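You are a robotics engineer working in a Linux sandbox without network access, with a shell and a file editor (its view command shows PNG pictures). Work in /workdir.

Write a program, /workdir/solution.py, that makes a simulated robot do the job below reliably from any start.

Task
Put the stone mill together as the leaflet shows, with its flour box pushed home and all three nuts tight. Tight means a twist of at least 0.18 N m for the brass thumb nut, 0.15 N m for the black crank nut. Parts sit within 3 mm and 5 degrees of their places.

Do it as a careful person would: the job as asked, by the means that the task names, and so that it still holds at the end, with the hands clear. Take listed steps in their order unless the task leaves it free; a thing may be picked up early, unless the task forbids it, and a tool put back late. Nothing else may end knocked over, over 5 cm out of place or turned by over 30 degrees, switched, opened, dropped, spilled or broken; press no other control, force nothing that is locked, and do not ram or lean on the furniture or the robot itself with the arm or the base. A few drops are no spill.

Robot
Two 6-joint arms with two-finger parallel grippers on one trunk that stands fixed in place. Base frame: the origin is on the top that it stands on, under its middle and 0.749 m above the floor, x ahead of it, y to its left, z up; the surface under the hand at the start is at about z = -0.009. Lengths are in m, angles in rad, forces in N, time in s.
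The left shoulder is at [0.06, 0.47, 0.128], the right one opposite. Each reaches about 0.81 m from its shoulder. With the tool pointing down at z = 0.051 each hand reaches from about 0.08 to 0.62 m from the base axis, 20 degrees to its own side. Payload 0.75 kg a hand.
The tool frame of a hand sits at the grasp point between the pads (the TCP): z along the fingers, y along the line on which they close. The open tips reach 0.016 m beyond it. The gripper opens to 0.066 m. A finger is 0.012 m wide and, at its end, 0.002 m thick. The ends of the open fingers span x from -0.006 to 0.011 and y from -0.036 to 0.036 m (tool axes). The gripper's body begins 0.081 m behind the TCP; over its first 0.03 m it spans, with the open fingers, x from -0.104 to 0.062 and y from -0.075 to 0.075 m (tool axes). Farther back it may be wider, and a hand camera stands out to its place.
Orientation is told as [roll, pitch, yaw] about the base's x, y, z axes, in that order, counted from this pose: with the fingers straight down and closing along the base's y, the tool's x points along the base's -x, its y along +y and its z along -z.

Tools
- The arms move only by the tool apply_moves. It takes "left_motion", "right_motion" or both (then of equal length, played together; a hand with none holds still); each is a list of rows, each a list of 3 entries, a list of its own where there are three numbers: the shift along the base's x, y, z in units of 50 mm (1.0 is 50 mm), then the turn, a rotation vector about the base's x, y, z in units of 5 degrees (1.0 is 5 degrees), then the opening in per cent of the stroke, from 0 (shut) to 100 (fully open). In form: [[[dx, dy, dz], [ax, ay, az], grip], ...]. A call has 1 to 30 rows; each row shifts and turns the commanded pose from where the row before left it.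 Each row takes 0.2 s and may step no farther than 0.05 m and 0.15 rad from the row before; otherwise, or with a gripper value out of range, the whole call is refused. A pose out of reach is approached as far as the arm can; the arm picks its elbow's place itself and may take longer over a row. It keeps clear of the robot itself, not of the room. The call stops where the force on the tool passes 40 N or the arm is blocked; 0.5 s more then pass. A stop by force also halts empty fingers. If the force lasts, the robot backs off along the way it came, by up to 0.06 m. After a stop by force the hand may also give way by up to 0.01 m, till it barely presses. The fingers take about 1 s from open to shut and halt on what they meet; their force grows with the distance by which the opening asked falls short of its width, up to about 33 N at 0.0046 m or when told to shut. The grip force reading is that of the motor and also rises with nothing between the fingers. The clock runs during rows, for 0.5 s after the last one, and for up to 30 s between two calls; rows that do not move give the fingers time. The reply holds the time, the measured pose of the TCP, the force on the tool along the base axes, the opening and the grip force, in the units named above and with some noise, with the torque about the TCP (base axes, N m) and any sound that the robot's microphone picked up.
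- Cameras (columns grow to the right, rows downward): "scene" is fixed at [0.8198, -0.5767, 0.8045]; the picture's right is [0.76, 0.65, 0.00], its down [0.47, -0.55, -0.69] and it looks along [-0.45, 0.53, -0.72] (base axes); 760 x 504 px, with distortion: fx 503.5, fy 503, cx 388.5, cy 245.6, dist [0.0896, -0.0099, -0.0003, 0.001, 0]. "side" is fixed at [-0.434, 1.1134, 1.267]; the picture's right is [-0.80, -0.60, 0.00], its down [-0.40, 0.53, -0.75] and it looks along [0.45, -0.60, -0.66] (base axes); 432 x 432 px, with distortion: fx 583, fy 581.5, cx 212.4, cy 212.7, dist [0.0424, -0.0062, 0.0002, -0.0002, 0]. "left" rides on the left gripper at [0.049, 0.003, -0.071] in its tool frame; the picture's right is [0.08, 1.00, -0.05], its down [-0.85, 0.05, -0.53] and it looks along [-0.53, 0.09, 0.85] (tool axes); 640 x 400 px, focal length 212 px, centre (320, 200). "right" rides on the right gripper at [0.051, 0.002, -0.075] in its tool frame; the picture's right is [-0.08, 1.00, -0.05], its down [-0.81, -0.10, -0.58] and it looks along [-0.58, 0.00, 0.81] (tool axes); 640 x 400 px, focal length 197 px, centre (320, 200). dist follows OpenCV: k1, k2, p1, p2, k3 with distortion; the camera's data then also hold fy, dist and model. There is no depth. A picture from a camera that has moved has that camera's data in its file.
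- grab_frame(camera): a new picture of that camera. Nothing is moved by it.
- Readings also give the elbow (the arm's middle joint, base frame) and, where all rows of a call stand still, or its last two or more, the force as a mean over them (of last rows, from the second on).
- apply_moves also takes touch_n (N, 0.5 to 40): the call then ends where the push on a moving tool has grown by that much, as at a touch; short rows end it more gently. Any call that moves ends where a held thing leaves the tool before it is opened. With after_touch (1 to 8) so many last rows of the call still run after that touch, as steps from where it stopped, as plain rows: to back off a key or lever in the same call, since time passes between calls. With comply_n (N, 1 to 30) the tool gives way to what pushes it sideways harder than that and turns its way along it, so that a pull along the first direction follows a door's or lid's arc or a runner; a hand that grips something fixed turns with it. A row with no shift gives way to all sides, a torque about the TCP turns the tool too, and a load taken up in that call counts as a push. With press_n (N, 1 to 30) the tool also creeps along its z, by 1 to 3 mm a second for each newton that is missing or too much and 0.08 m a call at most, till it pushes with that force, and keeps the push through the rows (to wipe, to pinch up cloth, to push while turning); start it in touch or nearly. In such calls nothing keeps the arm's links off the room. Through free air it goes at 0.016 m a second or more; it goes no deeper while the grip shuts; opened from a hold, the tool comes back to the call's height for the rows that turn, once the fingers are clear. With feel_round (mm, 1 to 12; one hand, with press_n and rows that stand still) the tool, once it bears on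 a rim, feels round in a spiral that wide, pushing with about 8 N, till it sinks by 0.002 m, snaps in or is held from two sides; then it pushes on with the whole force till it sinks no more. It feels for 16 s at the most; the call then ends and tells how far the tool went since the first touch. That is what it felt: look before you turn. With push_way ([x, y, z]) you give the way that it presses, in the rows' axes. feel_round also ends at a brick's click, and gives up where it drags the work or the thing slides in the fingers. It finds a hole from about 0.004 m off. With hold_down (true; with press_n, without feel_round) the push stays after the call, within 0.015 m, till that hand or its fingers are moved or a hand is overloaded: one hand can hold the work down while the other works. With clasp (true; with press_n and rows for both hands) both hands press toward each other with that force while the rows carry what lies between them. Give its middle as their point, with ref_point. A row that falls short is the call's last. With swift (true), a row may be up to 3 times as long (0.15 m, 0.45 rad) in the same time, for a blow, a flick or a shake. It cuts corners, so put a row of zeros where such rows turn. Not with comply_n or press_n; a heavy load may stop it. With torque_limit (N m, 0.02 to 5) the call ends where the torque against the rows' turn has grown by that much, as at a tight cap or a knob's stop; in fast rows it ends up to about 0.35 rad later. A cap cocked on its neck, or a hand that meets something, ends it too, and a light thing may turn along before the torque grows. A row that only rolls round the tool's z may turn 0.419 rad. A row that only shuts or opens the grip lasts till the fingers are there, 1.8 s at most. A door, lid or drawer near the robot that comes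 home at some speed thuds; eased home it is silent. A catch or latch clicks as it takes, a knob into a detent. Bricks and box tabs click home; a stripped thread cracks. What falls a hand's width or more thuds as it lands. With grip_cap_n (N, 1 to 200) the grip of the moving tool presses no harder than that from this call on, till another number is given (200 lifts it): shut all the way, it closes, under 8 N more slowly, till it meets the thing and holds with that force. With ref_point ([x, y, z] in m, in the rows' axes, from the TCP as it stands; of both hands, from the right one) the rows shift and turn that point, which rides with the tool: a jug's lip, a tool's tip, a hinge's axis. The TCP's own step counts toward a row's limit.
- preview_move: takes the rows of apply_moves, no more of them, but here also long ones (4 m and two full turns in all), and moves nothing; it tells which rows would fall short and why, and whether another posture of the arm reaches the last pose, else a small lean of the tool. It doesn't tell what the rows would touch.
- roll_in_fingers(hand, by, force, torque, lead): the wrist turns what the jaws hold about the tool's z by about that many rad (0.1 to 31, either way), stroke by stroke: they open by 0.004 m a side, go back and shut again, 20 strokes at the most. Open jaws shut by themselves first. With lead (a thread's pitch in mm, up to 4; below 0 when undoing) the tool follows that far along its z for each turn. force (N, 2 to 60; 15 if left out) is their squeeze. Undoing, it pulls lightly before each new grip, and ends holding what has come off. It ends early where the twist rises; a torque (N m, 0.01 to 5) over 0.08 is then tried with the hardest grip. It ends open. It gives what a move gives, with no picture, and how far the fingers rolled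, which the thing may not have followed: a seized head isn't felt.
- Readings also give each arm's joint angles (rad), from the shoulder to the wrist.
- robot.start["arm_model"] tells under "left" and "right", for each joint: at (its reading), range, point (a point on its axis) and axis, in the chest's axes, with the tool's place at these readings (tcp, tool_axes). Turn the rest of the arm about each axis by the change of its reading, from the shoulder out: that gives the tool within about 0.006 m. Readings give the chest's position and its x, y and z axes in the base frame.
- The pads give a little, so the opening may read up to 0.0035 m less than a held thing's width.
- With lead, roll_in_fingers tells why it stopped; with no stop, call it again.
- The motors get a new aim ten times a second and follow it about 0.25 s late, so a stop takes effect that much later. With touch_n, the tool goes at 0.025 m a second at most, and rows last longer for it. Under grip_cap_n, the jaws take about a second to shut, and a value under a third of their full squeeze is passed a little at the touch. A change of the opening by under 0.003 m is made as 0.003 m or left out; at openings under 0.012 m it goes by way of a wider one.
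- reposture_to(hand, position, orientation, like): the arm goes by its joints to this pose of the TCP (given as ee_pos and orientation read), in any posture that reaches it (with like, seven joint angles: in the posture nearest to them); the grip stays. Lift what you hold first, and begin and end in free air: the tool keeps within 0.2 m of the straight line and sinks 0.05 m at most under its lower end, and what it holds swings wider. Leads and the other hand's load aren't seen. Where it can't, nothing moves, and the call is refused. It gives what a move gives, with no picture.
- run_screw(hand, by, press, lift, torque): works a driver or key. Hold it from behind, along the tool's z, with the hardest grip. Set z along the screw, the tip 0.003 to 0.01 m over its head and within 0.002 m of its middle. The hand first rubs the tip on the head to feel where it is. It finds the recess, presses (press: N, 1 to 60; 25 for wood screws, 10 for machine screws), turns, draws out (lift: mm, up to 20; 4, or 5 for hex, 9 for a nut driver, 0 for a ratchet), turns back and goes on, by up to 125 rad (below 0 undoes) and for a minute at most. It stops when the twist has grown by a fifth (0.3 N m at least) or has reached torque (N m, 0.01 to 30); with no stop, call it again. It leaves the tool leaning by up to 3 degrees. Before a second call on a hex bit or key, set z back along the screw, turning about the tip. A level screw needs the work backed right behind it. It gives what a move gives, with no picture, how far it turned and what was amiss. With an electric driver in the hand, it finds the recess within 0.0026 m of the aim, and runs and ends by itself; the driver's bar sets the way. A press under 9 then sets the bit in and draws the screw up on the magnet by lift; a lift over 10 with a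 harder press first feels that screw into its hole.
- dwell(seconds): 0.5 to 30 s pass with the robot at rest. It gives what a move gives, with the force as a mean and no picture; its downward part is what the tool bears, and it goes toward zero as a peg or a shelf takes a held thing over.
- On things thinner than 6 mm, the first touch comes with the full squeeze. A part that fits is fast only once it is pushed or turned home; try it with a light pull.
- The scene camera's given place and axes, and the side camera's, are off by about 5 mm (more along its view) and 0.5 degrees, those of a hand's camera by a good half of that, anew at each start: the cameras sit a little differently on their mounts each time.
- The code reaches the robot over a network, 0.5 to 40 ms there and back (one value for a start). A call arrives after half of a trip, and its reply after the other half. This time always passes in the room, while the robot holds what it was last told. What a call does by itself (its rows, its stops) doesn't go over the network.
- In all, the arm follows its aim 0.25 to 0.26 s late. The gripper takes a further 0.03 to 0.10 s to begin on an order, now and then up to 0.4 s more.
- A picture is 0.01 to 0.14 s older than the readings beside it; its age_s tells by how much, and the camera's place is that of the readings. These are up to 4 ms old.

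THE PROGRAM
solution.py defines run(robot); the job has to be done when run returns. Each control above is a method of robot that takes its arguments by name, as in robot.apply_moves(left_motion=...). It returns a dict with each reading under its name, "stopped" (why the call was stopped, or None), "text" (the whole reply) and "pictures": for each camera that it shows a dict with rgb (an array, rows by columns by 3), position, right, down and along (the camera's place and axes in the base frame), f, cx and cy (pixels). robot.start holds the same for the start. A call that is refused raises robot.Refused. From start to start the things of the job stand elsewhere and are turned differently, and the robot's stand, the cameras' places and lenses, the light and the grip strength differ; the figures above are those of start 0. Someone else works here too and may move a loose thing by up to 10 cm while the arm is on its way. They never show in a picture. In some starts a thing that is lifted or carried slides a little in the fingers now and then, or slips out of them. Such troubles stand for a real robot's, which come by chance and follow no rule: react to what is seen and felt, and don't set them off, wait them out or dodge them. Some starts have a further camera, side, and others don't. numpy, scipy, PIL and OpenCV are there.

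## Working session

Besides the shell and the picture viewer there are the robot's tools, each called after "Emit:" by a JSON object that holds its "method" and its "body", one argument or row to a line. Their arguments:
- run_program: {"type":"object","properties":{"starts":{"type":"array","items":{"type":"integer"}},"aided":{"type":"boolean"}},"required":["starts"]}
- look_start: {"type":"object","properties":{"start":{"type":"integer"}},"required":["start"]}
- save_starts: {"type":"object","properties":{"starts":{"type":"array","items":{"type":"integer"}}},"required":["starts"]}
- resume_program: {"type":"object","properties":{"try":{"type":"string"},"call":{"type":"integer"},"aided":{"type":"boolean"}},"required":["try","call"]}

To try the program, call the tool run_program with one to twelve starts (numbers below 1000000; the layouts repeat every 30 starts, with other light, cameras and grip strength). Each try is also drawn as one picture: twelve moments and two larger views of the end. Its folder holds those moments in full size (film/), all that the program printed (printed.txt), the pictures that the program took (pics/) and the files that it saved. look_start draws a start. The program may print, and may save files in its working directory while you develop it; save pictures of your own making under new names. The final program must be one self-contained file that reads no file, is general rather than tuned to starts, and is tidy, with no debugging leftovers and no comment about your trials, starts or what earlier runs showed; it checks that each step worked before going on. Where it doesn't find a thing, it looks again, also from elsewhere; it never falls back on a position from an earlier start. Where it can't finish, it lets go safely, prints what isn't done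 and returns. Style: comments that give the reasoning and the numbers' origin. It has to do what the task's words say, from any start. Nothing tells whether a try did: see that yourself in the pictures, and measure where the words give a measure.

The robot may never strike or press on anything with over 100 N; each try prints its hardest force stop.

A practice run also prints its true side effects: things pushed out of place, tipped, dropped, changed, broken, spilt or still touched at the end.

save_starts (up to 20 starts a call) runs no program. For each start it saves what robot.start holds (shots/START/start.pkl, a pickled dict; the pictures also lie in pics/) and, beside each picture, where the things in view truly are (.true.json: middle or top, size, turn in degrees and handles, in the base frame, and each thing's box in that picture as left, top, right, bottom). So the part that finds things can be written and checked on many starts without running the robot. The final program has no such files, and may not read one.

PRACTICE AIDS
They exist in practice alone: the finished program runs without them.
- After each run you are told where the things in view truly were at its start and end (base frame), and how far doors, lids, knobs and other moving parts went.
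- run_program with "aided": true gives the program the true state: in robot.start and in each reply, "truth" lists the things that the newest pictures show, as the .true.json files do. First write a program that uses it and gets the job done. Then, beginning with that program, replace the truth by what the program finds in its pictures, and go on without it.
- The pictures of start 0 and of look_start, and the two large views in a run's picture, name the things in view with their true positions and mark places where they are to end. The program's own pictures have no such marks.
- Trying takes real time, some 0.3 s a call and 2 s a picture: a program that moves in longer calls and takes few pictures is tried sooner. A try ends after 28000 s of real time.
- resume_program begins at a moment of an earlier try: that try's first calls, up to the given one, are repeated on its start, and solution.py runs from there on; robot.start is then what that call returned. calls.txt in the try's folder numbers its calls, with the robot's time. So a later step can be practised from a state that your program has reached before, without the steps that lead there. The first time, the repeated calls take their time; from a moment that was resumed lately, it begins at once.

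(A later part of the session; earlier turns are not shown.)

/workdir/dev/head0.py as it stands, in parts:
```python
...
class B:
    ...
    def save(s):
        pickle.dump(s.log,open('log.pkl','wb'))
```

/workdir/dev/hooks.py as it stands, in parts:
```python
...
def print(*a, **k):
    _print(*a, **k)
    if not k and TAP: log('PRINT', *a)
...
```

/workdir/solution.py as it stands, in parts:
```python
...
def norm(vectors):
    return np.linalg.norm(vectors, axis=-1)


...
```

Emit:
{"method": "run_program", "body": {
  "starts": [360,361,362,363,364,365,366,367,368,369,370,371]
}}

```text
start 360: the program ran to its end; ended at 2455 s after 1270 calls; force stops 3, the hardest at 40 N; side effects: none; picture: runs/040_start360/film.png
truly, at the start (base frame, m): flour box middle [0.604, 0.006, 0.011], turned -133.0 degrees; brass bush middle [0.44, -0.2, 0.003], turned 37.0 degrees; grey bed stone middle [0.32, -0.365, -0.001], turned 54.0 degrees; steel spindle middle [0.475, -0.097, 0.072], turned -111.0 degrees; beige runner stone middle [0.11, -0.035, 0.001], turned 163.0 degrees; stone casing middle [0.222, 0.402, 0.014], turned 19.0 degrees; wooden hopper middle [0.337, -0.079, 0.013], turned -36.0 degrees; black pillar middle [0.466, 0.071, 0.014], turned 143.0 degrees; black pillar middle [0.232, 0.197, 0.014], turned 14.0 degrees; green bridge middle [0.319, -0.226, -0.004], turned 154.0 degrees; orange crank middle [0.531, -0.348, 0.018], turned 5.0 degrees; brass thumb nut middle [0.128, -0.279, -0.001], turned -39.0 degrees; brass thumb nut middle [0.268, 0.054, -0.001], turned -40.0 degrees; black crank nut middle [0.311, 0.251, 0.0], turned 162.0 degrees; spindle block middle [0.475, -0.097, 0.004], turned -75.0 degrees
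truly, at the end (base frame, m): flour box middle [0.352, 0.064, 0.021], turned -87.0 degrees; brass bush middle [0.372, 0.066, 0.059], turned 119.0 degrees; grey bed stone middle [0.373, 0.066, 0.067], turned 92.0 degrees; steel spindle middle [0.373, 0.065, 0.126], turned -93.0 degrees; beige runner stone middle [0.372, 0.066, 0.085], turned 0.0 degrees; stone casing middle [0.372, 0.066, 0.082], turned 93.0 degrees; wooden hopper middle [0.372, 0.065, 0.119], turned -19.0 degrees; black pillar middle [0.369, 0.123, 0.127], turned 174.0 degrees; black pillar middle [0.375, 0.007, 0.127], turned 32.0 degrees; green bridge middle [0.373, 0.066, 0.155], turned -87.0 degrees; orange crank middle [0.377, 0.024, 0.209], turned -86.0 degrees; brass thumb nut middle [0.369, 0.123, 0.168], turned 75.0 degrees; brass thumb nut middle [0.375, 0.008, 0.168], turned 177.0 degrees; black crank nut middle [0.374, 0.065, 0.205], turned -82.0 degrees
At the bed: seen from close by, the bed needs another hold.
At the spindle: seen from close by, the spindle needs another hold.
At the runner: seen from close by, the runner needs another hold.
The mill is put together.

start 361: the program ran to its end; ended at 2529 s after 1404 calls; force stops 1, the hardest at 40 N; side effects: none; picture: runs/040_start361/film.png
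truly, at the start (base frame, m): flour box middle [0.409, 0.12, 0.013], turned 83.0 degrees; brass bush middle [0.217, -0.004, 0.005], turned 60.0 degrees; grey bed stone middle [0.227, -0.242, 0.001], turned -4.0 degrees; steel spindle middle [0.575, -0.165, 0.07], turned -97.0 degrees; beige runner stone middle [0.101, -0.01, 0.002], turned 150.0 degrees; stone casing middle [0.133, 0.229, 0.015], turned 119.0 degrees; wooden hopper middle [0.117, -0.3, 0.014], turned 29.0 degrees; black pillar middle [0.476, 0.233, 0.015], turned -161.0 degrees; black pillar middle [0.513, -0.11, 0.015], turned -109.0 degrees; green bridge middle [0.383, -0.398, -0.002], turned -62.0 degrees; orange crank middle [0.23, -0.175, 0.018], turned 165.0 degrees; brass thumb nut middle [0.269, -0.109, 0.0], turned 14.0 degrees; brass thumb nut middle [0.485, -0.034, 0.0], turned -34.0 degrees; black crank nut middle [0.09, -0.082, 0.002], turned 3.0 degrees; leaflet middle [0.634, 0.252, 0.136], turned -91.0 degrees; spindle block middle [0.575, -0.165, 0.006], turned -104.0 degrees
truly, at the end (base frame, m): flour box middle [0.36, -0.069, 0.021], turned -92.0 degrees; brass bush middle [0.379, -0.07, 0.058], turned 64.0 degrees; grey bed stone middle [0.379, -0.07, 0.066], turned -92.0 degrees; steel spindle middle [0.379, -0.071, 0.122], turned -99.0 degrees; beige runner stone middle [0.379, -0.07, 0.083], turned -4.0 degrees; stone casing middle [0.379, -0.069, 0.079], turned 88.0 degrees; wooden hopper middle [0.379, -0.069, 0.115], turned 46.0 degrees; black pillar middle [0.381, -0.015, 0.122], turned 82.0 degrees; black pillar middle [0.378, -0.125, 0.122], turned -105.0 degrees; green bridge middle [0.379, -0.07, 0.149], turned 89.0 degrees; orange crank middle [0.378,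 -0.11, 0.2], turned -91.0 degrees; brass thumb nut middle [0.377, -0.125, 0.161], turned -157.0 degrees; brass thumb nut middle [0.381, -0.015, 0.161], turned 27.0 degrees; black crank nut middle [0.379, -0.072, 0.196], turned -19.0 degrees
At the bed: seen from close by, the bed needs another hold.
At the runner: seen from close by, the runner needs another hold.
At the bridge: the hopper has left its seat.
The mill is put together.

start 362: the program ran to its end; ended at 2471 s after 1319 calls; force stops 0; side effects: none; picture: runs/040_start362/film.png
truly, at the start (base frame, m): flour box middle [0.402, 0.196, 0.015], turned 17.0 degrees; brass bush middle [0.299, 0.053, 0.008], turned -144.0 degrees; grey bed stone middle [0.141, -0.046, 0.004], turned 80.0 degrees; steel spindle middle [0.453, -0.29, 0.072], turned -166.0 degrees; beige runner stone middle [0.246, -0.031, 0.005], turned 67.0 degrees; stone casing middle [0.198, 0.24, 0.017], turned -132.0 degrees; wooden hopper middle [0.506, -0.138, 0.017], turned -69.0 degrees; black pillar middle [0.444, 0.09, 0.017], turned 168.0 degrees; black pillar middle [0.36, 0.308, 0.017], turned 130.0 degrees; green bridge middle [0.293, -0.322, 0.001], turned 30.0 degrees; orange crank middle [0.152, -0.608, 0.021], turned 78.0 degrees; brass thumb nut middle [0.43, -0.468, 0.003], turned 170.0 degrees; brass thumb nut middle [0.239, -0.155, 0.003], turned 10.0 degrees; black crank nut middle [0.246, -0.493, 0.005], turned 174.0 degrees; spindle block middle [0.453, -0.29, 0.009], turned -104.0 degrees
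truly, at the end (base frame, m): flour box middle [0.313, -0.115, 0.024], turned -88.0 degrees; brass bush middle [0.333, -0.114, 0.06], turned -62.0 degrees; grey bed stone middle [0.333, -0.114, 0.068], turned -89.0 degrees; steel spindle middle [0.333, -0.114, 0.123], turned 176.0 degrees; beige runner stone middle [0.333, -0.114, 0.084], turned -179.0 degrees; stone casing middle [0.333, -0.114, 0.081], turned -88.0 degrees; wooden hopper middle [0.334, -0.113, 0.116], turned -67.0 degrees; black pillar middle [0.335, -0.168, 0.124], turned -132.0 degrees; black pillar middle [0.331, -0.061, 0.124], turned 116.0 degrees; green bridge middle [0.333, -0.114, 0.15], turned 91.0 degrees; orange crank middle [0.335, -0.153, 0.201], turned -87.0 degrees; brass thumb nut middle [0.331, -0.06, 0.162], turned -112.0 degrees; brass thumb nut middle [0.334, -0.169, 0.162], turned 108.0 degrees; black crank nut middle [0.333, -0.115, 0.196], turned -2.0 degrees; spindle block middle [0.452, -0.29, 0.009], turned -104.0 degrees
At the spindle: seen from close by, the spindle needs another hold.
At the runner: seen from close by, the runner needs another hold.
The mill is put together.

start 363: the program ran to its end; ended at 2688 s after 1414 calls; force stops 0; side effects: none; picture: runs/040_start363/film.png
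truly, at the start (base frame, m): flour box middle [0.401, 0.184, 0.013], turned 66.0 degrees; brass bush middle [0.488, 0.026, 0.006], turned 71.0 degrees; grey bed stone middle [0.226, -0.416, 0.002], turned -54.0 degrees; steel spindle middle [0.462, -0.164, 0.069], turned 110.0 degrees; beige runner stone middle [0.22, -0.05, 0.003], turned 1.0 degrees; stone casing middle [0.466, -0.269, 0.015], turned -106.0 degrees; wooden hopper middle [0.256, 0.156, 0.015], turned -136.0 degrees; black pillar middle [0.509, 0.15, 0.015], turned 30.0 degrees; black pillar middle [0.261, 0.037, 0.015], turned -173.0 degrees; green bridge middle [0.619, -0.071, -0.001], turned -76.0 degrees; orange crank middle [0.323, -0.193, 0.019], turned 97.0 degrees; brass thumb nut middle [0.21, -0.146, 0.002], turned -96.0 degrees; brass thumb nut middle [0.324, 0.318, 0.002], turned -72.0 degrees; black crank nut middle [0.261, -0.253, 0.003], turned 0.0 degrees; spindle block middle [0.462, -0.164, 0.007], turned -74.0 degrees
truly, at the end (base frame, m): flour box middle [0.37, -0.039, 0.022], turned -86.0 degrees; brass bush middle [0.388, -0.038, 0.057], turned 24.0 degrees; grey bed stone middle [0.389, -0.038, 0.065], turned -86.0 degrees; steel spindle middle [0.388, -0.038, 0.119], turned 87.0 degrees; beige runner stone middle [0.388, -0.038, 0.081], turned -179.0 degrees; stone casing middle [0.389, -0.038, 0.078], turned -85.0 degrees; wooden hopper middle [0.389, -0.038, 0.112], turned -145.0 degrees; black pillar middle [0.385, 0.015, 0.12], turned -52.0 degrees; black pillar middle [0.393, -0.091, 0.12], turned -107.0 degrees; green bridge middle [0.389, -0.038, 0.145], turned -85.0 degrees; orange crank middle [0.391, -0.076, 0.195], turned -86.0 degrees; brass thumb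 nut middle [0.392, -0.091, 0.157], turned 121.0 degrees; brass thumb nut middle [0.384, 0.015, 0.157], turned -152.0 degrees; black crank nut middle [0.388, -0.039, 0.191], turned -177.0 degrees
At the bush: the bush isn't where it was.
At the bed: seen from close by, the bed needs another hold.
At the bridge: the bridge had to be dragged into reach.
The mill is put together.

start 364: the program ran to its end; ended at 2578 s after 1276 calls; force stops 3, the hardest at 40 N; side effects: none; picture: runs/040_start364/film.png
truly, at the start (base frame, m): flour box middle [0.261, 0.496, 0.02], turned -37.0 degrees; brass bush middle [0.182, -0.009, 0.012], turned -111.0 degrees; grey bed stone middle [0.394, -0.17, 0.008], turned 84.0 degrees; steel spindle middle [0.456, -0.048, 0.081], turned -7.0 degrees; beige runner stone middle [0.091, 0.222, 0.009], turned -149.0 degrees; stone casing middle [0.355, 0.299, 0.022], turned -171.0 degrees; wooden hopper middle [0.306, -0.057, 0.022], turned 11.0 degrees; black pillar middle [0.249, 0.258, 0.022], turned 59.0 degrees; black pillar middle [0.391, 0.45, 0.022], turned 123.0 degrees; green bridge middle [0.462, 0.065, 0.004], turned 134.0 degrees; orange crank middle [0.087, -0.295, 0.026], turned 74.0 degrees; brass thumb nut middle [0.046, -0.088, 0.007], turned 87.0 degrees; brass thumb nut middle [0.413, -0.234, 0.007], turned 17.0 degrees; black crank nut middle [0.132, 0.293, 0.009], turned 81.0 degrees; spindle block middle [0.456, -0.048, 0.013], turned -42.0 degrees
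truly, at the end (base frame, m): flour box middle [0.306, 0.118, 0.029], turned -88.0 degrees; brass bush middle [0.327, 0.12, 0.068], turned -80.0 degrees; grey bed stone middle [0.326, 0.119, 0.077], turned -88.0 degrees; steel spindle middle [0.327, 0.119, 0.137], turned -4.0 degrees; beige runner stone middle [0.327, 0.12, 0.095], turned 0.0 degrees; stone casing middle [0.326, 0.119, 0.092], turned 92.0 degrees; wooden hopper middle [0.326, 0.118, 0.13], turned -3.0 degrees; black pillar middle [0.329, 0.06, 0.138], turned 51.0 degrees; black pillar middle [0.324, 0.178, 0.138], turned 80.0 degrees; green bridge middle [0.327, 0.119, 0.166], turned 92.0 degrees; orange crank middle [0.331, 0.076, 0.221], turned -86.0 degrees; brass thumb nut middle [0.329, 0.061, 0.179], turned 134.0 degrees; brass thumb nut middle [0.324, 0.178, 0.179], turned 99.0 degrees; black crank nut middle [0.328, 0.117, 0.217], turned 91.0 degrees; leaflet middle [0.606, 0.435, 0.136], turned -88.0 degrees
At the spindle: seen from close by, the spindle needs another hold.
At the runner: seen from close by, the runner needs another hold.
At the casing: the spindle has left its seat.
The mill is put together.

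start 365: the program ran to its end; ended at 2237 s after 1177 calls; force stops 1, the hardest at 40 N; side effects: none; picture: runs/040_start365/film.png
truly, at the start (base frame, m): flour box middle [0.265, 0.442, 0.013], turned -63.0 degrees; brass bush middle [0.168, -0.003, 0.006], turned -178.0 degrees; grey bed stone middle [0.445, 0.328, 0.002], turned -96.0 degrees; steel spindle middle [0.602, -0.035, 0.069], turned 68.0 degrees; beige runner stone middle [0.541, -0.36, 0.003], turned 142.0 degrees; stone casing middle [0.341, -0.099, 0.015], turned 102.0 degrees; wooden hopper middle [0.213, 0.122, 0.015], turned 16.0 degrees; black pillar middle [0.325, 0.281, 0.015], turned 84.0 degrees; black pillar middle [0.296, 0.356, 0.015], turned 23.0 degrees; green bridge middle [0.16, -0.196, -0.001], turned 110.0 degrees; orange crank middle [0.623, -0.16, 0.019], turned 151.0 degrees; brass thumb nut middle [0.347, -0.242, 0.001], turned 93.0 degrees; brass thumb nut middle [0.259, -0.353, 0.001], turned -145.0 degrees; black crank nut middle [0.18, 0.286, 0.003], turned 143.0 degrees; spindle block middle [0.602, -0.035, 0.007], turned -56.0 degrees; leaflet middle [0.632, 0.384, 0.132], turned -83.0 degrees
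truly, at the end (base frame, m): flour box middle [0.362, 0.074, 0.022], turned -83.0 degrees; brass bush middle [0.381, 0.077, 0.058], turned -144.0 degrees; grey bed stone middle [0.381, 0.077, 0.065], turned 97.0 degrees; steel spindle middle [0.381, 0.077, 0.12], turned 95.0 degrees; beige runner stone middle [0.382, 0.077, 0.082], turned -175.0 degrees; stone casing middle [0.381, 0.076, 0.079], turned 97.0 degrees; wooden hopper middle [0.381, 0.076, 0.114], turned 83.0 degrees; black pillar middle [0.375, 0.13, 0.121], turned 49.0 degrees; black pillar middle [0.388, 0.023, 0.121], turned -71.0 degrees; green bridge middle [0.382, 0.077, 0.147], turned 97.0 degrees; orange crank middle [0.623, -0.16, 0.019], turned 151.0 degrees; brass thumb nut middle [0.387, 0.099, 0.159], turned -108.0 degrees; brass thumb nut middle [0.387, 0.023, 0.159], turned 126.0 degrees; black crank nut middle [0.18, 0.286, 0.003], turned 143.0 degrees; leaflet middle [0.632, 0.384, 0.132], turned -83.0 degrees
At the bed: the bed slipped out of the fingers.
At the spindle: seen from close by, the spindle needs another hold.
At the runner: seen from close by, the runner needs another hold.
At the casing: the casing slipped out of the fingers.
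At the casing: the casing slipped out of the fingers.
At the thumb nut: the thumb nut slipped out of the fingers.
Stopped, since the thumb nut is nowhere to be seen. Not done: thumb nut, crank, crank nut.

start 366: the program ran to its end; ended at 2527 s after 1338 calls; force stops 2, the hardest at 40 N; side effects: none; picture: runs/040_start366/film.png
truly, at the start (base frame, m): flour box middle [0.363, 0.444, 0.012], turned 163.0 degrees; brass bush middle [0.576, -0.165, 0.004], turned -132.0 degrees; grey bed stone middle [0.346, 0.3, 0.0], turned -64.0 degrees; steel spindle middle [0.488, -0.046, 0.073], turned 91.0 degrees; beige runner stone middle [0.17, -0.03, 0.001], turned -64.0 degrees; stone casing middle [0.131, 0.202, 0.014], turned 166.0 degrees; wooden hopper middle [0.316, -0.101, 0.014], turned 57.0 degrees; black pillar middle [0.267, 0.313, 0.014], turned -20.0 degrees; black pillar middle [0.488, 0.113, 0.014], turned -155.0 degrees; green bridge middle [0.254, -0.238, -0.004], turned -35.0 degrees; orange crank middle [0.394, -0.226, 0.018], turned -55.0 degrees; brass thumb nut middle [0.307, 0.011, -0.001], turned -84.0 degrees; brass thumb nut middle [0.405, 0.313, -0.001], turned 1.0 degrees; black crank nut middle [0.45, -0.385, 0.001], turned 139.0 degrees; spindle block middle [0.488, -0.046, 0.005], turned -85.0 degrees; leaflet middle [0.595, 0.431, 0.122], turned -92.0 degrees
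truly, at the end (base frame, m): flour box middle [0.373, 0.09, 0.021], turned -88.0 degrees; brass bush middle [0.394, 0.091, 0.06], turned -3.0 degrees; grey bed stone middle [0.394, 0.091, 0.069], turned -89.0 degrees; steel spindle middle [0.394, 0.091, 0.129], turned 85.0 degrees; beige runner stone middle [0.394, 0.091, 0.087], turned -179.0 degrees; stone casing middle [0.395, 0.091, 0.083], turned 92.0 degrees; wooden hopper middle [0.395, 0.091, 0.122], turned 74.0 degrees; black pillar middle [0.396, 0.032, 0.129], turned -126.0 degrees; black pillar middle [0.393, 0.149, 0.13], turned -120.0 degrees; green bridge middle [0.394, 0.091, 0.158], turned -88.0 degrees; orange crank middle [0.395, 0.049, 0.213], turned -88.0 degrees; brass thumb nut middle [0.392, 0.15, 0.171], turned -4.0 degrees; brass thumb nut middle [0.396, 0.032, 0.171], turned 21.0 degrees; black crank nut middle [0.394, 0.09, 0.208], turned -169.0 degrees; leaflet middle [0.595, 0.431, 0.122], turned -92.0 degrees
At the bed: seen from close by, the bed needs another hold.
At the runner: seen from close by, the runner needs another hold.
The mill is put together.

start 367: the program ran to its end; ended at 2388 s after 1175 calls; force stops 0; side effects: none; picture: runs/040_start367/film.png
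truly, at the start (base frame, m): flour box middle [0.091, 0.305, 0.01], turned -128.0 degrees; brass bush middle [0.436, 0.041, 0.003], turned 97.0 degrees; grey bed stone middle [0.282, -0.135, -0.001], turned -58.0 degrees; steel spindle middle [0.392, -0.107, 0.065], turned 69.0 degrees; beige runner stone middle [0.277, 0.307, 0.0], turned 6.0 degrees; stone casing middle [0.136, 0.024, 0.012], turned -106.0 degrees; wooden hopper middle [0.159, -0.272, 0.012], turned 96.0 degrees; black pillar middle [0.365, 0.315, 0.012], turned -121.0 degrees; black pillar middle [0.276, 0.447, 0.012], turned -33.0 degrees; green bridge middle [0.54, 0.025, -0.004], turned -25.0 degrees; orange crank middle [0.537, -0.103, 0.016], turned -57.0 degrees; brass thumb nut middle [0.616, -0.168, -0.002], turned -132.0 degrees; brass thumb nut middle [0.397, -0.387, -0.002], turned 117.0 degrees; black crank nut middle [0.455, -0.256, 0.0], turned -140.0 degrees; spindle block middle [0.392, -0.107, 0.004], turned -74.0 degrees; leaflet middle [0.596, 0.305, 0.13], turned -88.0 degrees
truly, at the end (base frame, m): flour box middle [0.316, 0.024, 0.018], turned -87.0 degrees; brass bush middle [0.334, 0.025, 0.053], turned 148.0 degrees; grey bed stone middle [0.334, 0.025, 0.061], turned -87.0 degrees; steel spindle middle [0.334, 0.025, 0.115], turned 86.0 degrees; beige runner stone middle [0.334, 0.025, 0.077], turned 2.0 degrees; stone casing middle [0.334, 0.025, 0.074], turned 94.0 degrees; wooden hopper middle [0.335, 0.026, 0.108], turned 176.0 degrees; black pillar middle [0.331, 0.078, 0.115], turned 169.0 degrees; black pillar middle [0.337, -0.027, 0.115], turned -42.0 degrees; green bridge middle [0.334, 0.025, 0.141], turned -86.0 degrees; orange crank middle [0.336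, -0.013, 0.19], turned -86.0 degrees; brass thumb nut middle [0.331, 0.078, 0.152], turned 147.0 degrees; brass thumb nut middle [0.337, -0.027, 0.152], turned 64.0 degrees; black crank nut middle [0.334, 0.024, 0.186], turned -162.0 degrees; leaflet middle [0.596, 0.305, 0.13], turned -88.0 degrees
At the box: the box isn't where it was.
At the bed: seen from close by, the bed needs another hold.
At the spindle: seen from close by, the spindle needs another hold.
The mill is put together.

start 368: the program ran to its end; ended at 2321 s after 1231 calls; force stops 0; side effects: none; picture: runs/040_start368/film.png
truly, at the start (base frame, m): flour box middle [0.289, 0.447, 0.012], turned 171.0 degrees; brass bush middle [0.147, -0.126, 0.005], turned 125.0 degrees; grey bed stone middle [0.024, 0.172, 0.001], turned 113.0 degrees; steel spindle middle [0.521, -0.083, 0.067], turned -140.0 degrees; beige runner stone middle [0.301, -0.169, 0.002], turned 4.0 degrees; stone casing middle [0.268, 0.14, 0.014], turned 80.0 degrees; wooden hopper middle [0.495, -0.247, 0.014], turned -12.0 degrees; black pillar middle [0.412, 0.269, 0.014], turned 144.0 degrees; black pillar middle [0.267, 0.316, 0.014], turned -80.0 degrees; green bridge middle [0.134, -0.25, -0.002], turned -116.0 degrees; orange crank middle [0.44, -0.404, 0.018], turned -105.0 degrees; brass thumb nut middle [0.386, 0.332, 0.0], turned 43.0 degrees; brass thumb nut middle [0.207, -0.432, 0.0], turned 26.0 degrees; black crank nut middle [0.255, 0.019, 0.002], turned -53.0 degrees; spindle block middle [0.521, -0.083, 0.006], turned -101.0 degrees; leaflet middle [0.595, 0.28, 0.119], turned -76.0 degrees
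truly, at the end (base frame, m): flour box middle [0.337, 0.003, 0.021], turned -85.0 degrees; grey bed stone middle [0.356, 0.004, 0.063], turned -86.0 degrees; steel spindle middle [0.356, 0.004, 0.117], turned -93.0 degrees; beige runner stone middle [0.356, 0.004, 0.08], turned 1.0 degrees; stone casing middle [0.355, 0.004, 0.076], turned 95.0 degrees; wooden hopper middle [0.356, 0.004, 0.111], turned -9.0 degrees; black pillar middle [0.352, 0.057, 0.118], turned 90.0 degrees; black pillar middle [0.361, -0.048, 0.118], turned -71.0 degrees; green bridge middle [0.356, 0.004, 0.144], turned 95.0 degrees; orange crank middle [0.359, -0.034, 0.194], turned -85.0 degrees; brass thumb nut middle [0.351, 0.057, 0.155], turned 67.0 degrees; brass thumb nut middle [0.36, -0.049, 0.155], turned 81.0 degrees; black crank nut middle [0.355, 0.003, 0.189], turned 71.0 degrees; leaflet middle [0.595, 0.28, 0.119], turned -76.0 degrees
At the bed: seen from close by, the bed needs another hold.
At the spindle: seen from close by, the spindle needs another hold.
At the spindle: seen from close by, the spindle needs another hold.
The mill is put together.

start 369: the program ran to its end; ended at 2492 s after 1241 calls; force stops 1, the hardest at 40 N; side effects: none; picture: runs/040_start369/film.png
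truly, at the start (base frame, m): flour box middle [0.537, -0.044, 0.018], turned -131.0 degrees; brass bush middle [0.269, -0.05, 0.011], turned 40.0 degrees; grey bed stone middle [0.243, 0.338, 0.007], turned 28.0 degrees; steel spindle middle [0.414, -0.052, 0.073], turned -78.0 degrees; beige runner stone middle [0.205, 0.006, 0.008], turned 102.0 degrees; stone casing middle [0.51, 0.169, 0.02], turned -33.0 degrees; wooden hopper middle [0.186, 0.156, 0.02], turned 12.0 degrees; black pillar middle [0.301, 0.287, 0.02], turned 70.0 degrees; black pillar middle [0.087, 0.264, 0.02], turned 178.0 degrees; green bridge middle [0.206, -0.117, 0.004], turned 105.0 degrees; orange crank middle [0.453, -0.318, 0.024], turned 117.0 degrees; brass thumb nut middle [0.203, -0.229, 0.006], turned -21.0 degrees; brass thumb nut middle [0.108, -0.023, 0.006], turned 10.0 degrees; black crank nut middle [0.262, 0.466, 0.008], turned 48.0 degrees; spindle block middle [0.414, -0.052, 0.012], turned -74.0 degrees
truly, at the end (base frame, m): flour box middle [0.343, 0.133, 0.026], turned -89.0 degrees; brass bush middle [0.361, 0.134, 0.061], turned 87.0 degrees; grey bed stone middle [0.362, 0.134, 0.069], turned 91.0 degrees; steel spindle middle [0.362, 0.134, 0.123], turned -96.0 degrees; beige runner stone middle [0.361, 0.134, 0.085], turned -2.0 degrees; stone casing middle [0.362, 0.134, 0.082], turned -89.0 degrees; wooden hopper middle [0.362, 0.133, 0.116], turned 123.0 degrees; black pillar middle [0.361, 0.187, 0.123], turned -4.0 degrees; black pillar middle [0.363, 0.081, 0.123], turned 133.0 degrees; green bridge middle [0.362, 0.134, 0.149], turned 91.0 degrees; orange crank middle [0.363, 0.096, 0.198], turned -89.0 degrees; brass thumb nut middle [0.361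, 0.187, 0.16], turned -121.0 degrees; brass thumb nut middle [0.363, 0.082, 0.16], turned -155.0 degrees; black crank nut middle [0.362, 0.133, 0.194], turned -141.0 degrees; leaflet middle [0.517, 0.493, 0.128], turned -73.0 degrees
At the bush: the bush slipped out of the fingers.
At the bed: seen from close by, the bed needs another hold.
At the runner: seen from close by, the runner needs another hold.
At the pillar: the hopper has left its seat.
The mill is put together.

start 370: the program ran to its end; ended at 2676 s after 1463 calls; force stops 4, the hardest at 40 N; side effects: none; picture: runs/040_start370/film.png
truly, at the start (base frame, m): flour box middle [0.193, 0.32, 0.011], turned 87.0 degrees; brass bush middle [0.238, -0.206, 0.003], turned 65.0 degrees; grey bed stone middle [0.315, 0.013, 0.0], turned 40.0 degrees; steel spindle middle [0.489, -0.081, 0.065], turned 40.0 degrees; beige runner stone middle [0.273, -0.248, 0.001], turned -98.0 degrees; stone casing middle [0.536, -0.352, 0.013], turned 1.0 degrees; wooden hopper middle [0.462, 0.251, 0.012], turned 5.0 degrees; black pillar middle [0.188, 0.181, 0.013], turned -166.0 degrees; black pillar middle [0.189, 0.462, 0.013], turned 156.0 degrees; green bridge middle [0.319, -0.14, -0.003], turned -169.0 degrees; orange crank middle [0.586, -0.189, 0.016], turned -20.0 degrees; brass thumb nut middle [0.249, 0.204, -0.001], turned 44.0 degrees; brass thumb nut middle [0.155, 0.133, -0.001], turned 4.0 degrees; black crank nut middle [0.165, -0.318, 0.001], turned -117.0 degrees; leaflet middle [0.626, 0.291, 0.123], turned -85.0 degrees
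truly, at the end (base frame, m): flour box middle [0.386, 0.057, 0.019], turned -85.0 degrees; brass bush middle [0.404, 0.059, 0.053], turned 88.0 degrees; grey bed stone middle [0.404, 0.06, 0.061], turned -85.0 degrees; steel spindle middle [0.404, 0.059, 0.114], turned 88.0 degrees; beige runner stone middle [0.404, 0.06, 0.077], turned 3.0 degrees; stone casing middle [0.404, 0.059, 0.074], turned 95.0 degrees; wooden hopper middle [0.404, 0.059, 0.108], turned 14.0 degrees; black pillar middle [0.409, 0.007, 0.114], turned 122.0 degrees; black pillar middle [0.4, 0.111, 0.115], turned -108.0 degrees; green bridge middle [0.404, 0.06, 0.139], turned -85.0 degrees; orange crank middle [0.408, 0.023, 0.188], turned -84.0 degrees; brass thumb nut middle [0.4, 0.111, 0.151], turned 29.0 degrees; brass thumb nut middle [0.409, 0.008, 0.151], turned -109.0 degrees; black crank nut middle [0.404, 0.059, 0.184], turned 165.0 degrees
At the box: seen from close by, the bed needs another hold.
At the spindle: seen from close by, the spindle needs another hold.
At the runner: seen from close by, the runner needs another hold.
At the thumb nut: the thumb nut isn't where it was.
The mill is put together.

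start 371: the program ran to its end; ended at 2692 s after 1401 calls; force stops 0; side effects: none; picture: runs/040_start371/film.png
truly, at the start (base frame, m): flour box middle [0.511, -0.08, 0.016], turned 160.0 degrees; brass bush middle [0.548, 0.078, 0.008], turned 34.0 degrees; grey bed stone middle [0.158, 0.165, 0.004], turned -177.0 degrees; steel spindle middle [0.629, 0.037, 0.077], turned 42.0 degrees; beige runner stone middle [0.249, 0.043, 0.005], turned -56.0 degrees; stone casing middle [0.434, 0.23, 0.018], turned -17.0 degrees; wooden hopper middle [0.191, 0.283, 0.018], turned 97.0 degrees; black pillar middle [0.504, 0.311, 0.018], turned 32.0 degrees; black pillar middle [0.5, 0.123, 0.018], turned 74.0 degrees; green bridge middle [0.137, 0.021, 0.0], turned 132.0 degrees; orange crank middle [0.458, -0.224, 0.022], turned -63.0 degrees; brass thumb nut middle [0.177, -0.264, 0.003], turned 23.0 degrees; brass thumb nut middle [0.36, -0.204, 0.003], turned -85.0 degrees; black crank nut middle [0.454, 0.411, 0.005], turned -46.0 degrees; leaflet middle [0.657, 0.338, 0.133], turned -83.0 degrees; spindle block middle [0.629, 0.037, 0.009], turned -91.0 degrees
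truly, at the end (base frame, m): flour box middle [0.37, 0.076, 0.025], turned -87.0 degrees; brass bush middle [0.391, 0.077, 0.064], turned -54.0 degrees; grey bed stone middle [0.391, 0.077, 0.072], turned 93.0 degrees; steel spindle middle [0.391, 0.077, 0.132], turned -4.0 degrees; beige runner stone middle [0.391, 0.077, 0.09], turned -179.0 degrees; stone casing middle [0.391, 0.076, 0.087], turned -87.0 degrees; wooden hopper middle [0.392, 0.076, 0.125], turned 53.0 degrees; black pillar middle [0.395, 0.019, 0.132], turned 5.0 degrees; black pillar middle [0.388, 0.136, 0.132], turned 92.0 degrees; green bridge middle [0.392, 0.077, 0.16], turned 93.0 degrees; orange crank middle [0.394, 0.035, 0.215], turned -86.0 degrees; brass thumb nut middle [0.394, 0.019, 0.173], turned 128.0 degrees; brass thumb nut middle [0.387, 0.135, 0.173], turned -170.0 degrees; black crank nut middle [0.392, 0.076, 0.211], turned -66.0 degrees
At the box: seen from close by, the runner needs another hold.
At the box: the box isn't where it was.
At the bed: seen from close by, the bed needs another hold.
At the spindle: seen from close by, the spindle needs another hold.
The mill is put together.
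```

```bash
cd /workdir && rm -rf backup/src_batchI && cp -r src backup/src_batchI && cp solution.py backup/solution_batchI.py && cmp solution.py runs/040_start371/solution.py && python - <<'E'
from PIL import Image, ImageDraw
import glob
o=Image.new('RGB',(1600,1200))
for k,s in enumerate(range(360,372)):
    fs=sorted(glob.glob(f'runs/040_start{s}/pics/*.png'),key=lambda f:int(f.split('/')[-1].split('_')[0]))
    f=fs[-2] if s!=365 else sorted(glob.glob(f'runs/040_start{s}/film/*.png'))[-1]
    im=Image.open(f).convert('RGB')
    im=im.rotate(180).crop((170,100,470,400)) if s!=365 else im.crop((250,110,410,270))
    im=im.resize((400,400),Image.LANCZOS).point(lambda v:255*(v/255)**.75)
    ImageDraw.Draw(im).text((8,384),str(s),fill=(255,0,255));o.paste(im,(k%4*400,k//4*400))
o.save('view/a.png')
E
```

```text
(no output)
```

View /workdir/view/a.png

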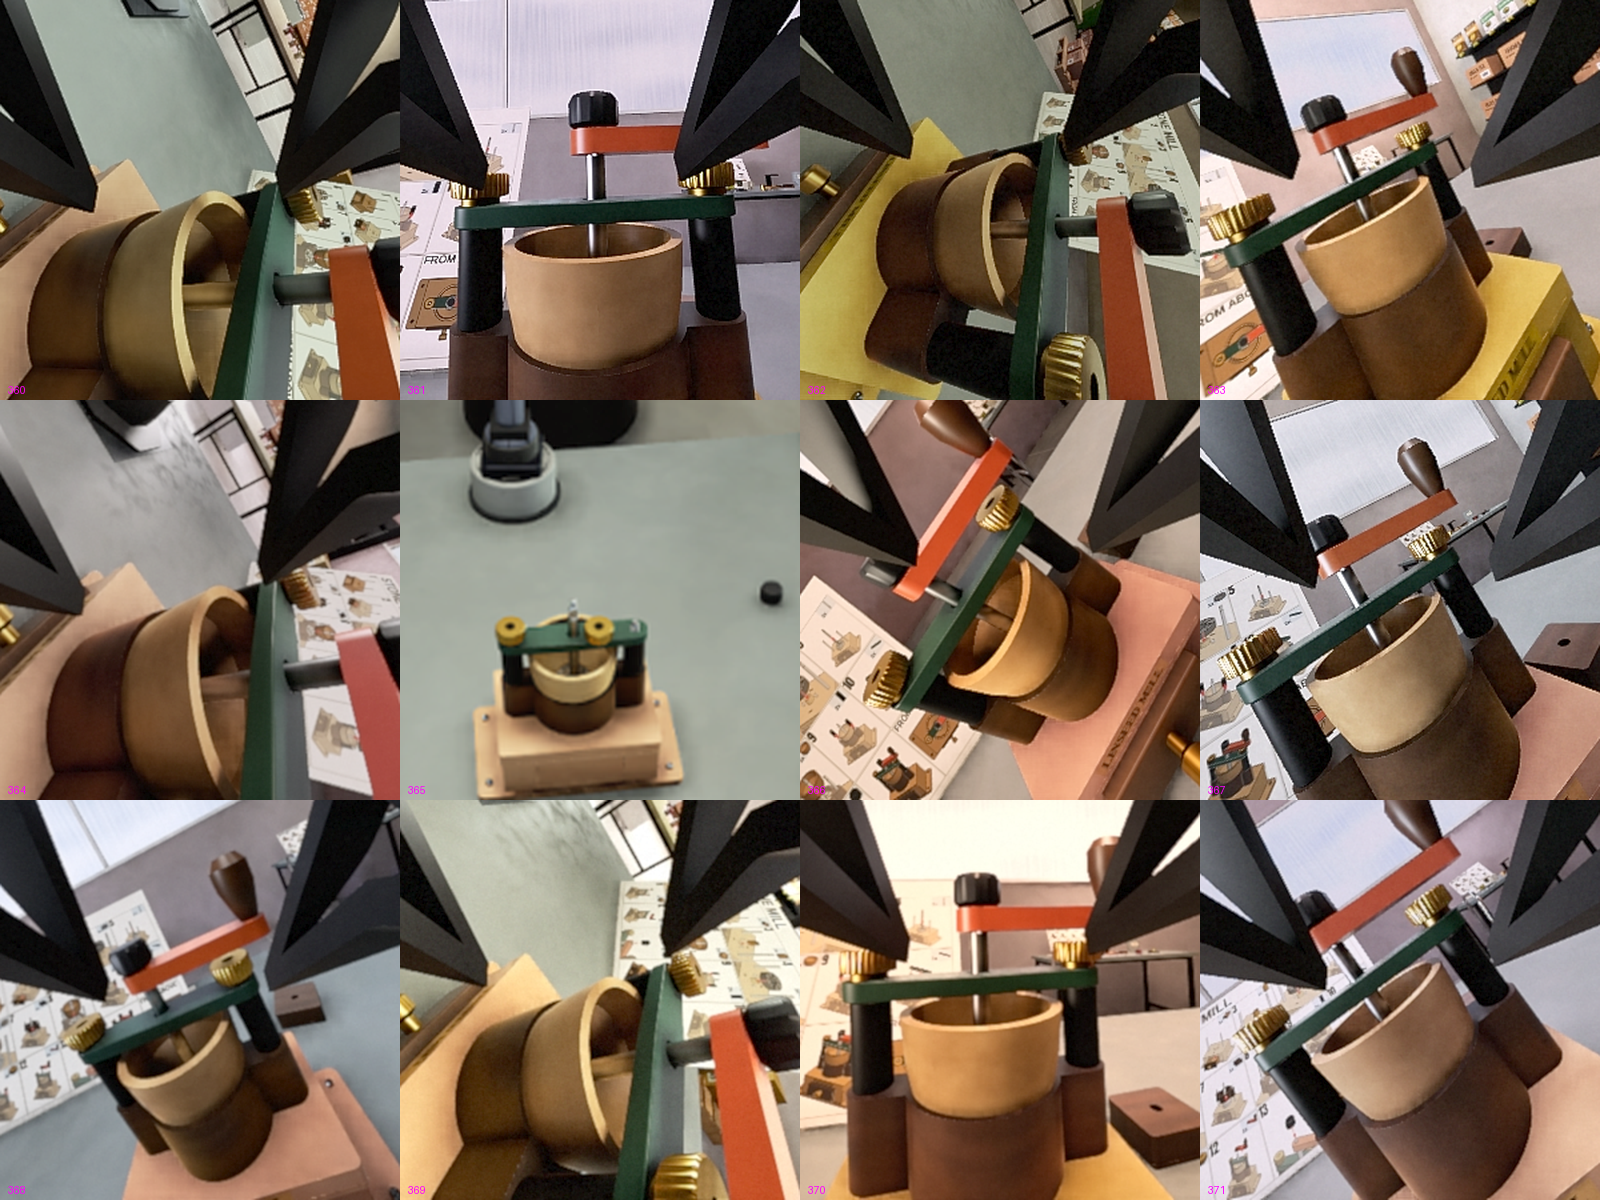

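```bash
cd /workdir && python - <<'E'
import numpy as np
# reported true end positions, mm: bed, spindle, runner, casing, hopper, bridge, crank nut | thumb nuts | box xy, box yaw, crank yaw
D={360:([373,66,67,373,65,126,372,66,85,372,66,82,372,65,119,373,66,155,374,65,205],[369,123,168,375,8,168],[352,64,-87,-86]),
361:([379,-70,66,379,-71,122,379,-70,83,379,-69,79,379,-69,115,379,-70,149,379,-72,196],[377,-125,161,381,-15,161],[360,-69,-92,-91]),
362:([333,-114,68,333,-114,123,333,-114,84,333,-114,81,334,-113,116,333,-114,150,333,-115,196],[331,-60,162,334,-169,162],[313,-115,-88,-87]),
363:([389,-38,65,388,-38,119,388,-38,81,389,-38,78,389,-38,112,389,-38,145,388,-39,191],[392,-91,157,384,15,157],[370,-39,-86,-86]),
364:([326,119,77,327,119,137,327,120,95,326,119,92,326,118,130,327,119,166,328,117,217],[329,61,179,324,178,179],[306,118,-88,-86]),
366:([394,91,69,394,91,129,394,91,87,395,91,83,395,91,122,394,91,158,394,90,208],[392,150,171,396,32,171],[373,90,-88,-88]),
367:([334,25,61,334,25,115,334,25,77,334,25,74,335,26,108,334,25,141,334,24,186],[331,78,152,337,-27,152],[316,24,-87,-86]),
368:([356,4,63,356,4,117,356,4,80,355,4,76,356,4,111,356,4,144,355,3,189],[351,57,155,360,-49,155],[337,3,-85,-85]),
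369:([362,134,69,362,134,123,361,134,85,362,134,82,362,133,116,362,134,149,362,133,194],[361,187,160,363,82,160],[343,133,-89,-89]),
370:([404,60,61,404,59,114,404,60,77,404,59,74,404,59,108,404,60,139,404,59,184],[400,111,151,409,8,151],[386,57,-85,-84]),
371:([391,77,72,391,77,132,391,77,90,391,76,87,392,76,125,392,77,160,392,76,211],[394,19,173,387,135,173],[370,76,-87,-86])}
R={s:(np.reshape(a,(-1,3)),np.reshape(t,(2,3)),b) for s,(a,t,b) in D.items()}
k={s:np.linalg.norm(t[0]-t[1])/112 for s,(a,t,b) in R.items()}
H={s:np.r_[a[:,2],t[:,2]]-a[0,2] for s,(a,t,b) in R.items()};M=np.median([H[s]/k[s] for s in R],0)
for s,(a,t,b) in R.items():
    ax=np.mean([a[0,:2],a[3,:2],t[:,:2].mean(0)],0);off=np.linalg.norm(a[:,:2]-ax,axis=1)
    print(s,'off axis: crank nut %.1f, others %.1f'%(off[-1],off[:-1].max()),'| height vs median %.1f'%abs(H[s]-M*k[s]).max(),'| box %.1f'%(np.linalg.norm(b[:2]-ax)/k[s]),'| crank turn',b[3]-b[2])
E
cmp solution.py runs/040_start371/solution.py && echo "same file as tried"; wc -l solution.py; grep -n "^import\|^from" solution.py | tr '\n' ';'; echo; grep -nE "\bopen\(|pickle|truth|np\.(load|save)|imwrite|TODO|debug|start [0-9]|trial|earlier run" solution.py; grep -n "print(" solution.py
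```

```text
360 off axis: crank nut 1.9, others 1.1 | height vs median 1.3 | box 19.9 | crank turn 1
361 off axis: crank nut 2.3, others 1.3 | height vs median 0.8 | box 19.3 | crank turn 1
362 off axis: crank nut 0.8, others 1.6 | height vs median 1.6 | box 20.4 | crank turn 1
363 off axis: crank nut 1.2, others 0.7 | height vs median 0.7 | box 19.7 | crank turn 0
364 off axis: crank nut 2.8, others 1.2 | height vs median 0.8 | box 19.3 | crank turn 2
366 off axis: crank nut 1.1, others 0.7 | height vs median 1.3 | box 20.3 | crank turn 0
367 off axis: crank nut 1.2, others 1.3 | height vs median 0.4 | box 19.2 | crank turn 1
368 off axis: crank nut 1.1, others 0.5 | height vs median 0.6 | box 19.5 | crank turn 0
369 off axis: crank nut 1.2, others 1.2 | height vs median 0.5 | box 20.3 | crank turn 0
370 off axis: crank nut 0.5, others 0.5 | height vs median 0.6 | box 19.9 | crank turn 1
371 off axis: crank nut 1.3, others 1.3 | height vs median 0.9 | box 20.1 | crank turn 1
same file as tried
2881 solution.py
18:import collections;19:import contextlib;20:import functools;21:import itertools;23:import cv2;24:import numpy as np;25:from scipy import ndimage;26:from scipy.optimize import least_squares, linear_sum_assignment;27:from scipy.sparse.csgraph import dijkstra;28:from scipy.spatial.transform import Rotation;
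1508:        for trials in (everywhere @ turn(2, yaw * DEG) for yaw in range(0, 360, 6)):
1509:            facing = np.sum(trials[:, :2, 1] * (trials[:, :2, 3] - [0.3, 0]), 1) > 0
1510:            trials, score = trials[facing], 0
1512:                cells = (apply(trials, row + [x, 0, 0]) - grid[0, 0])[:, :2] / 0.015
1515:            poses.append(trials[score > 0.15])
1630:            trial, gains = View(self.robot.start["pictures"][arm.side]), []
1632:                trial.pose, trial.blockers = tool @ arm.mount, [arm.bodies()[0].at(tool)]
1633:                gains.append(self.sharpness(trial, points))
2852:                print(f"The {arm.side} hand couldn't be taken clear.")
2864:                    print(f"At the {seat.name}: {trouble}.")
2872:            print("The mill is put together.")
2875:            print(f"Stopped, since {reason}. Not done: {left}.")
```

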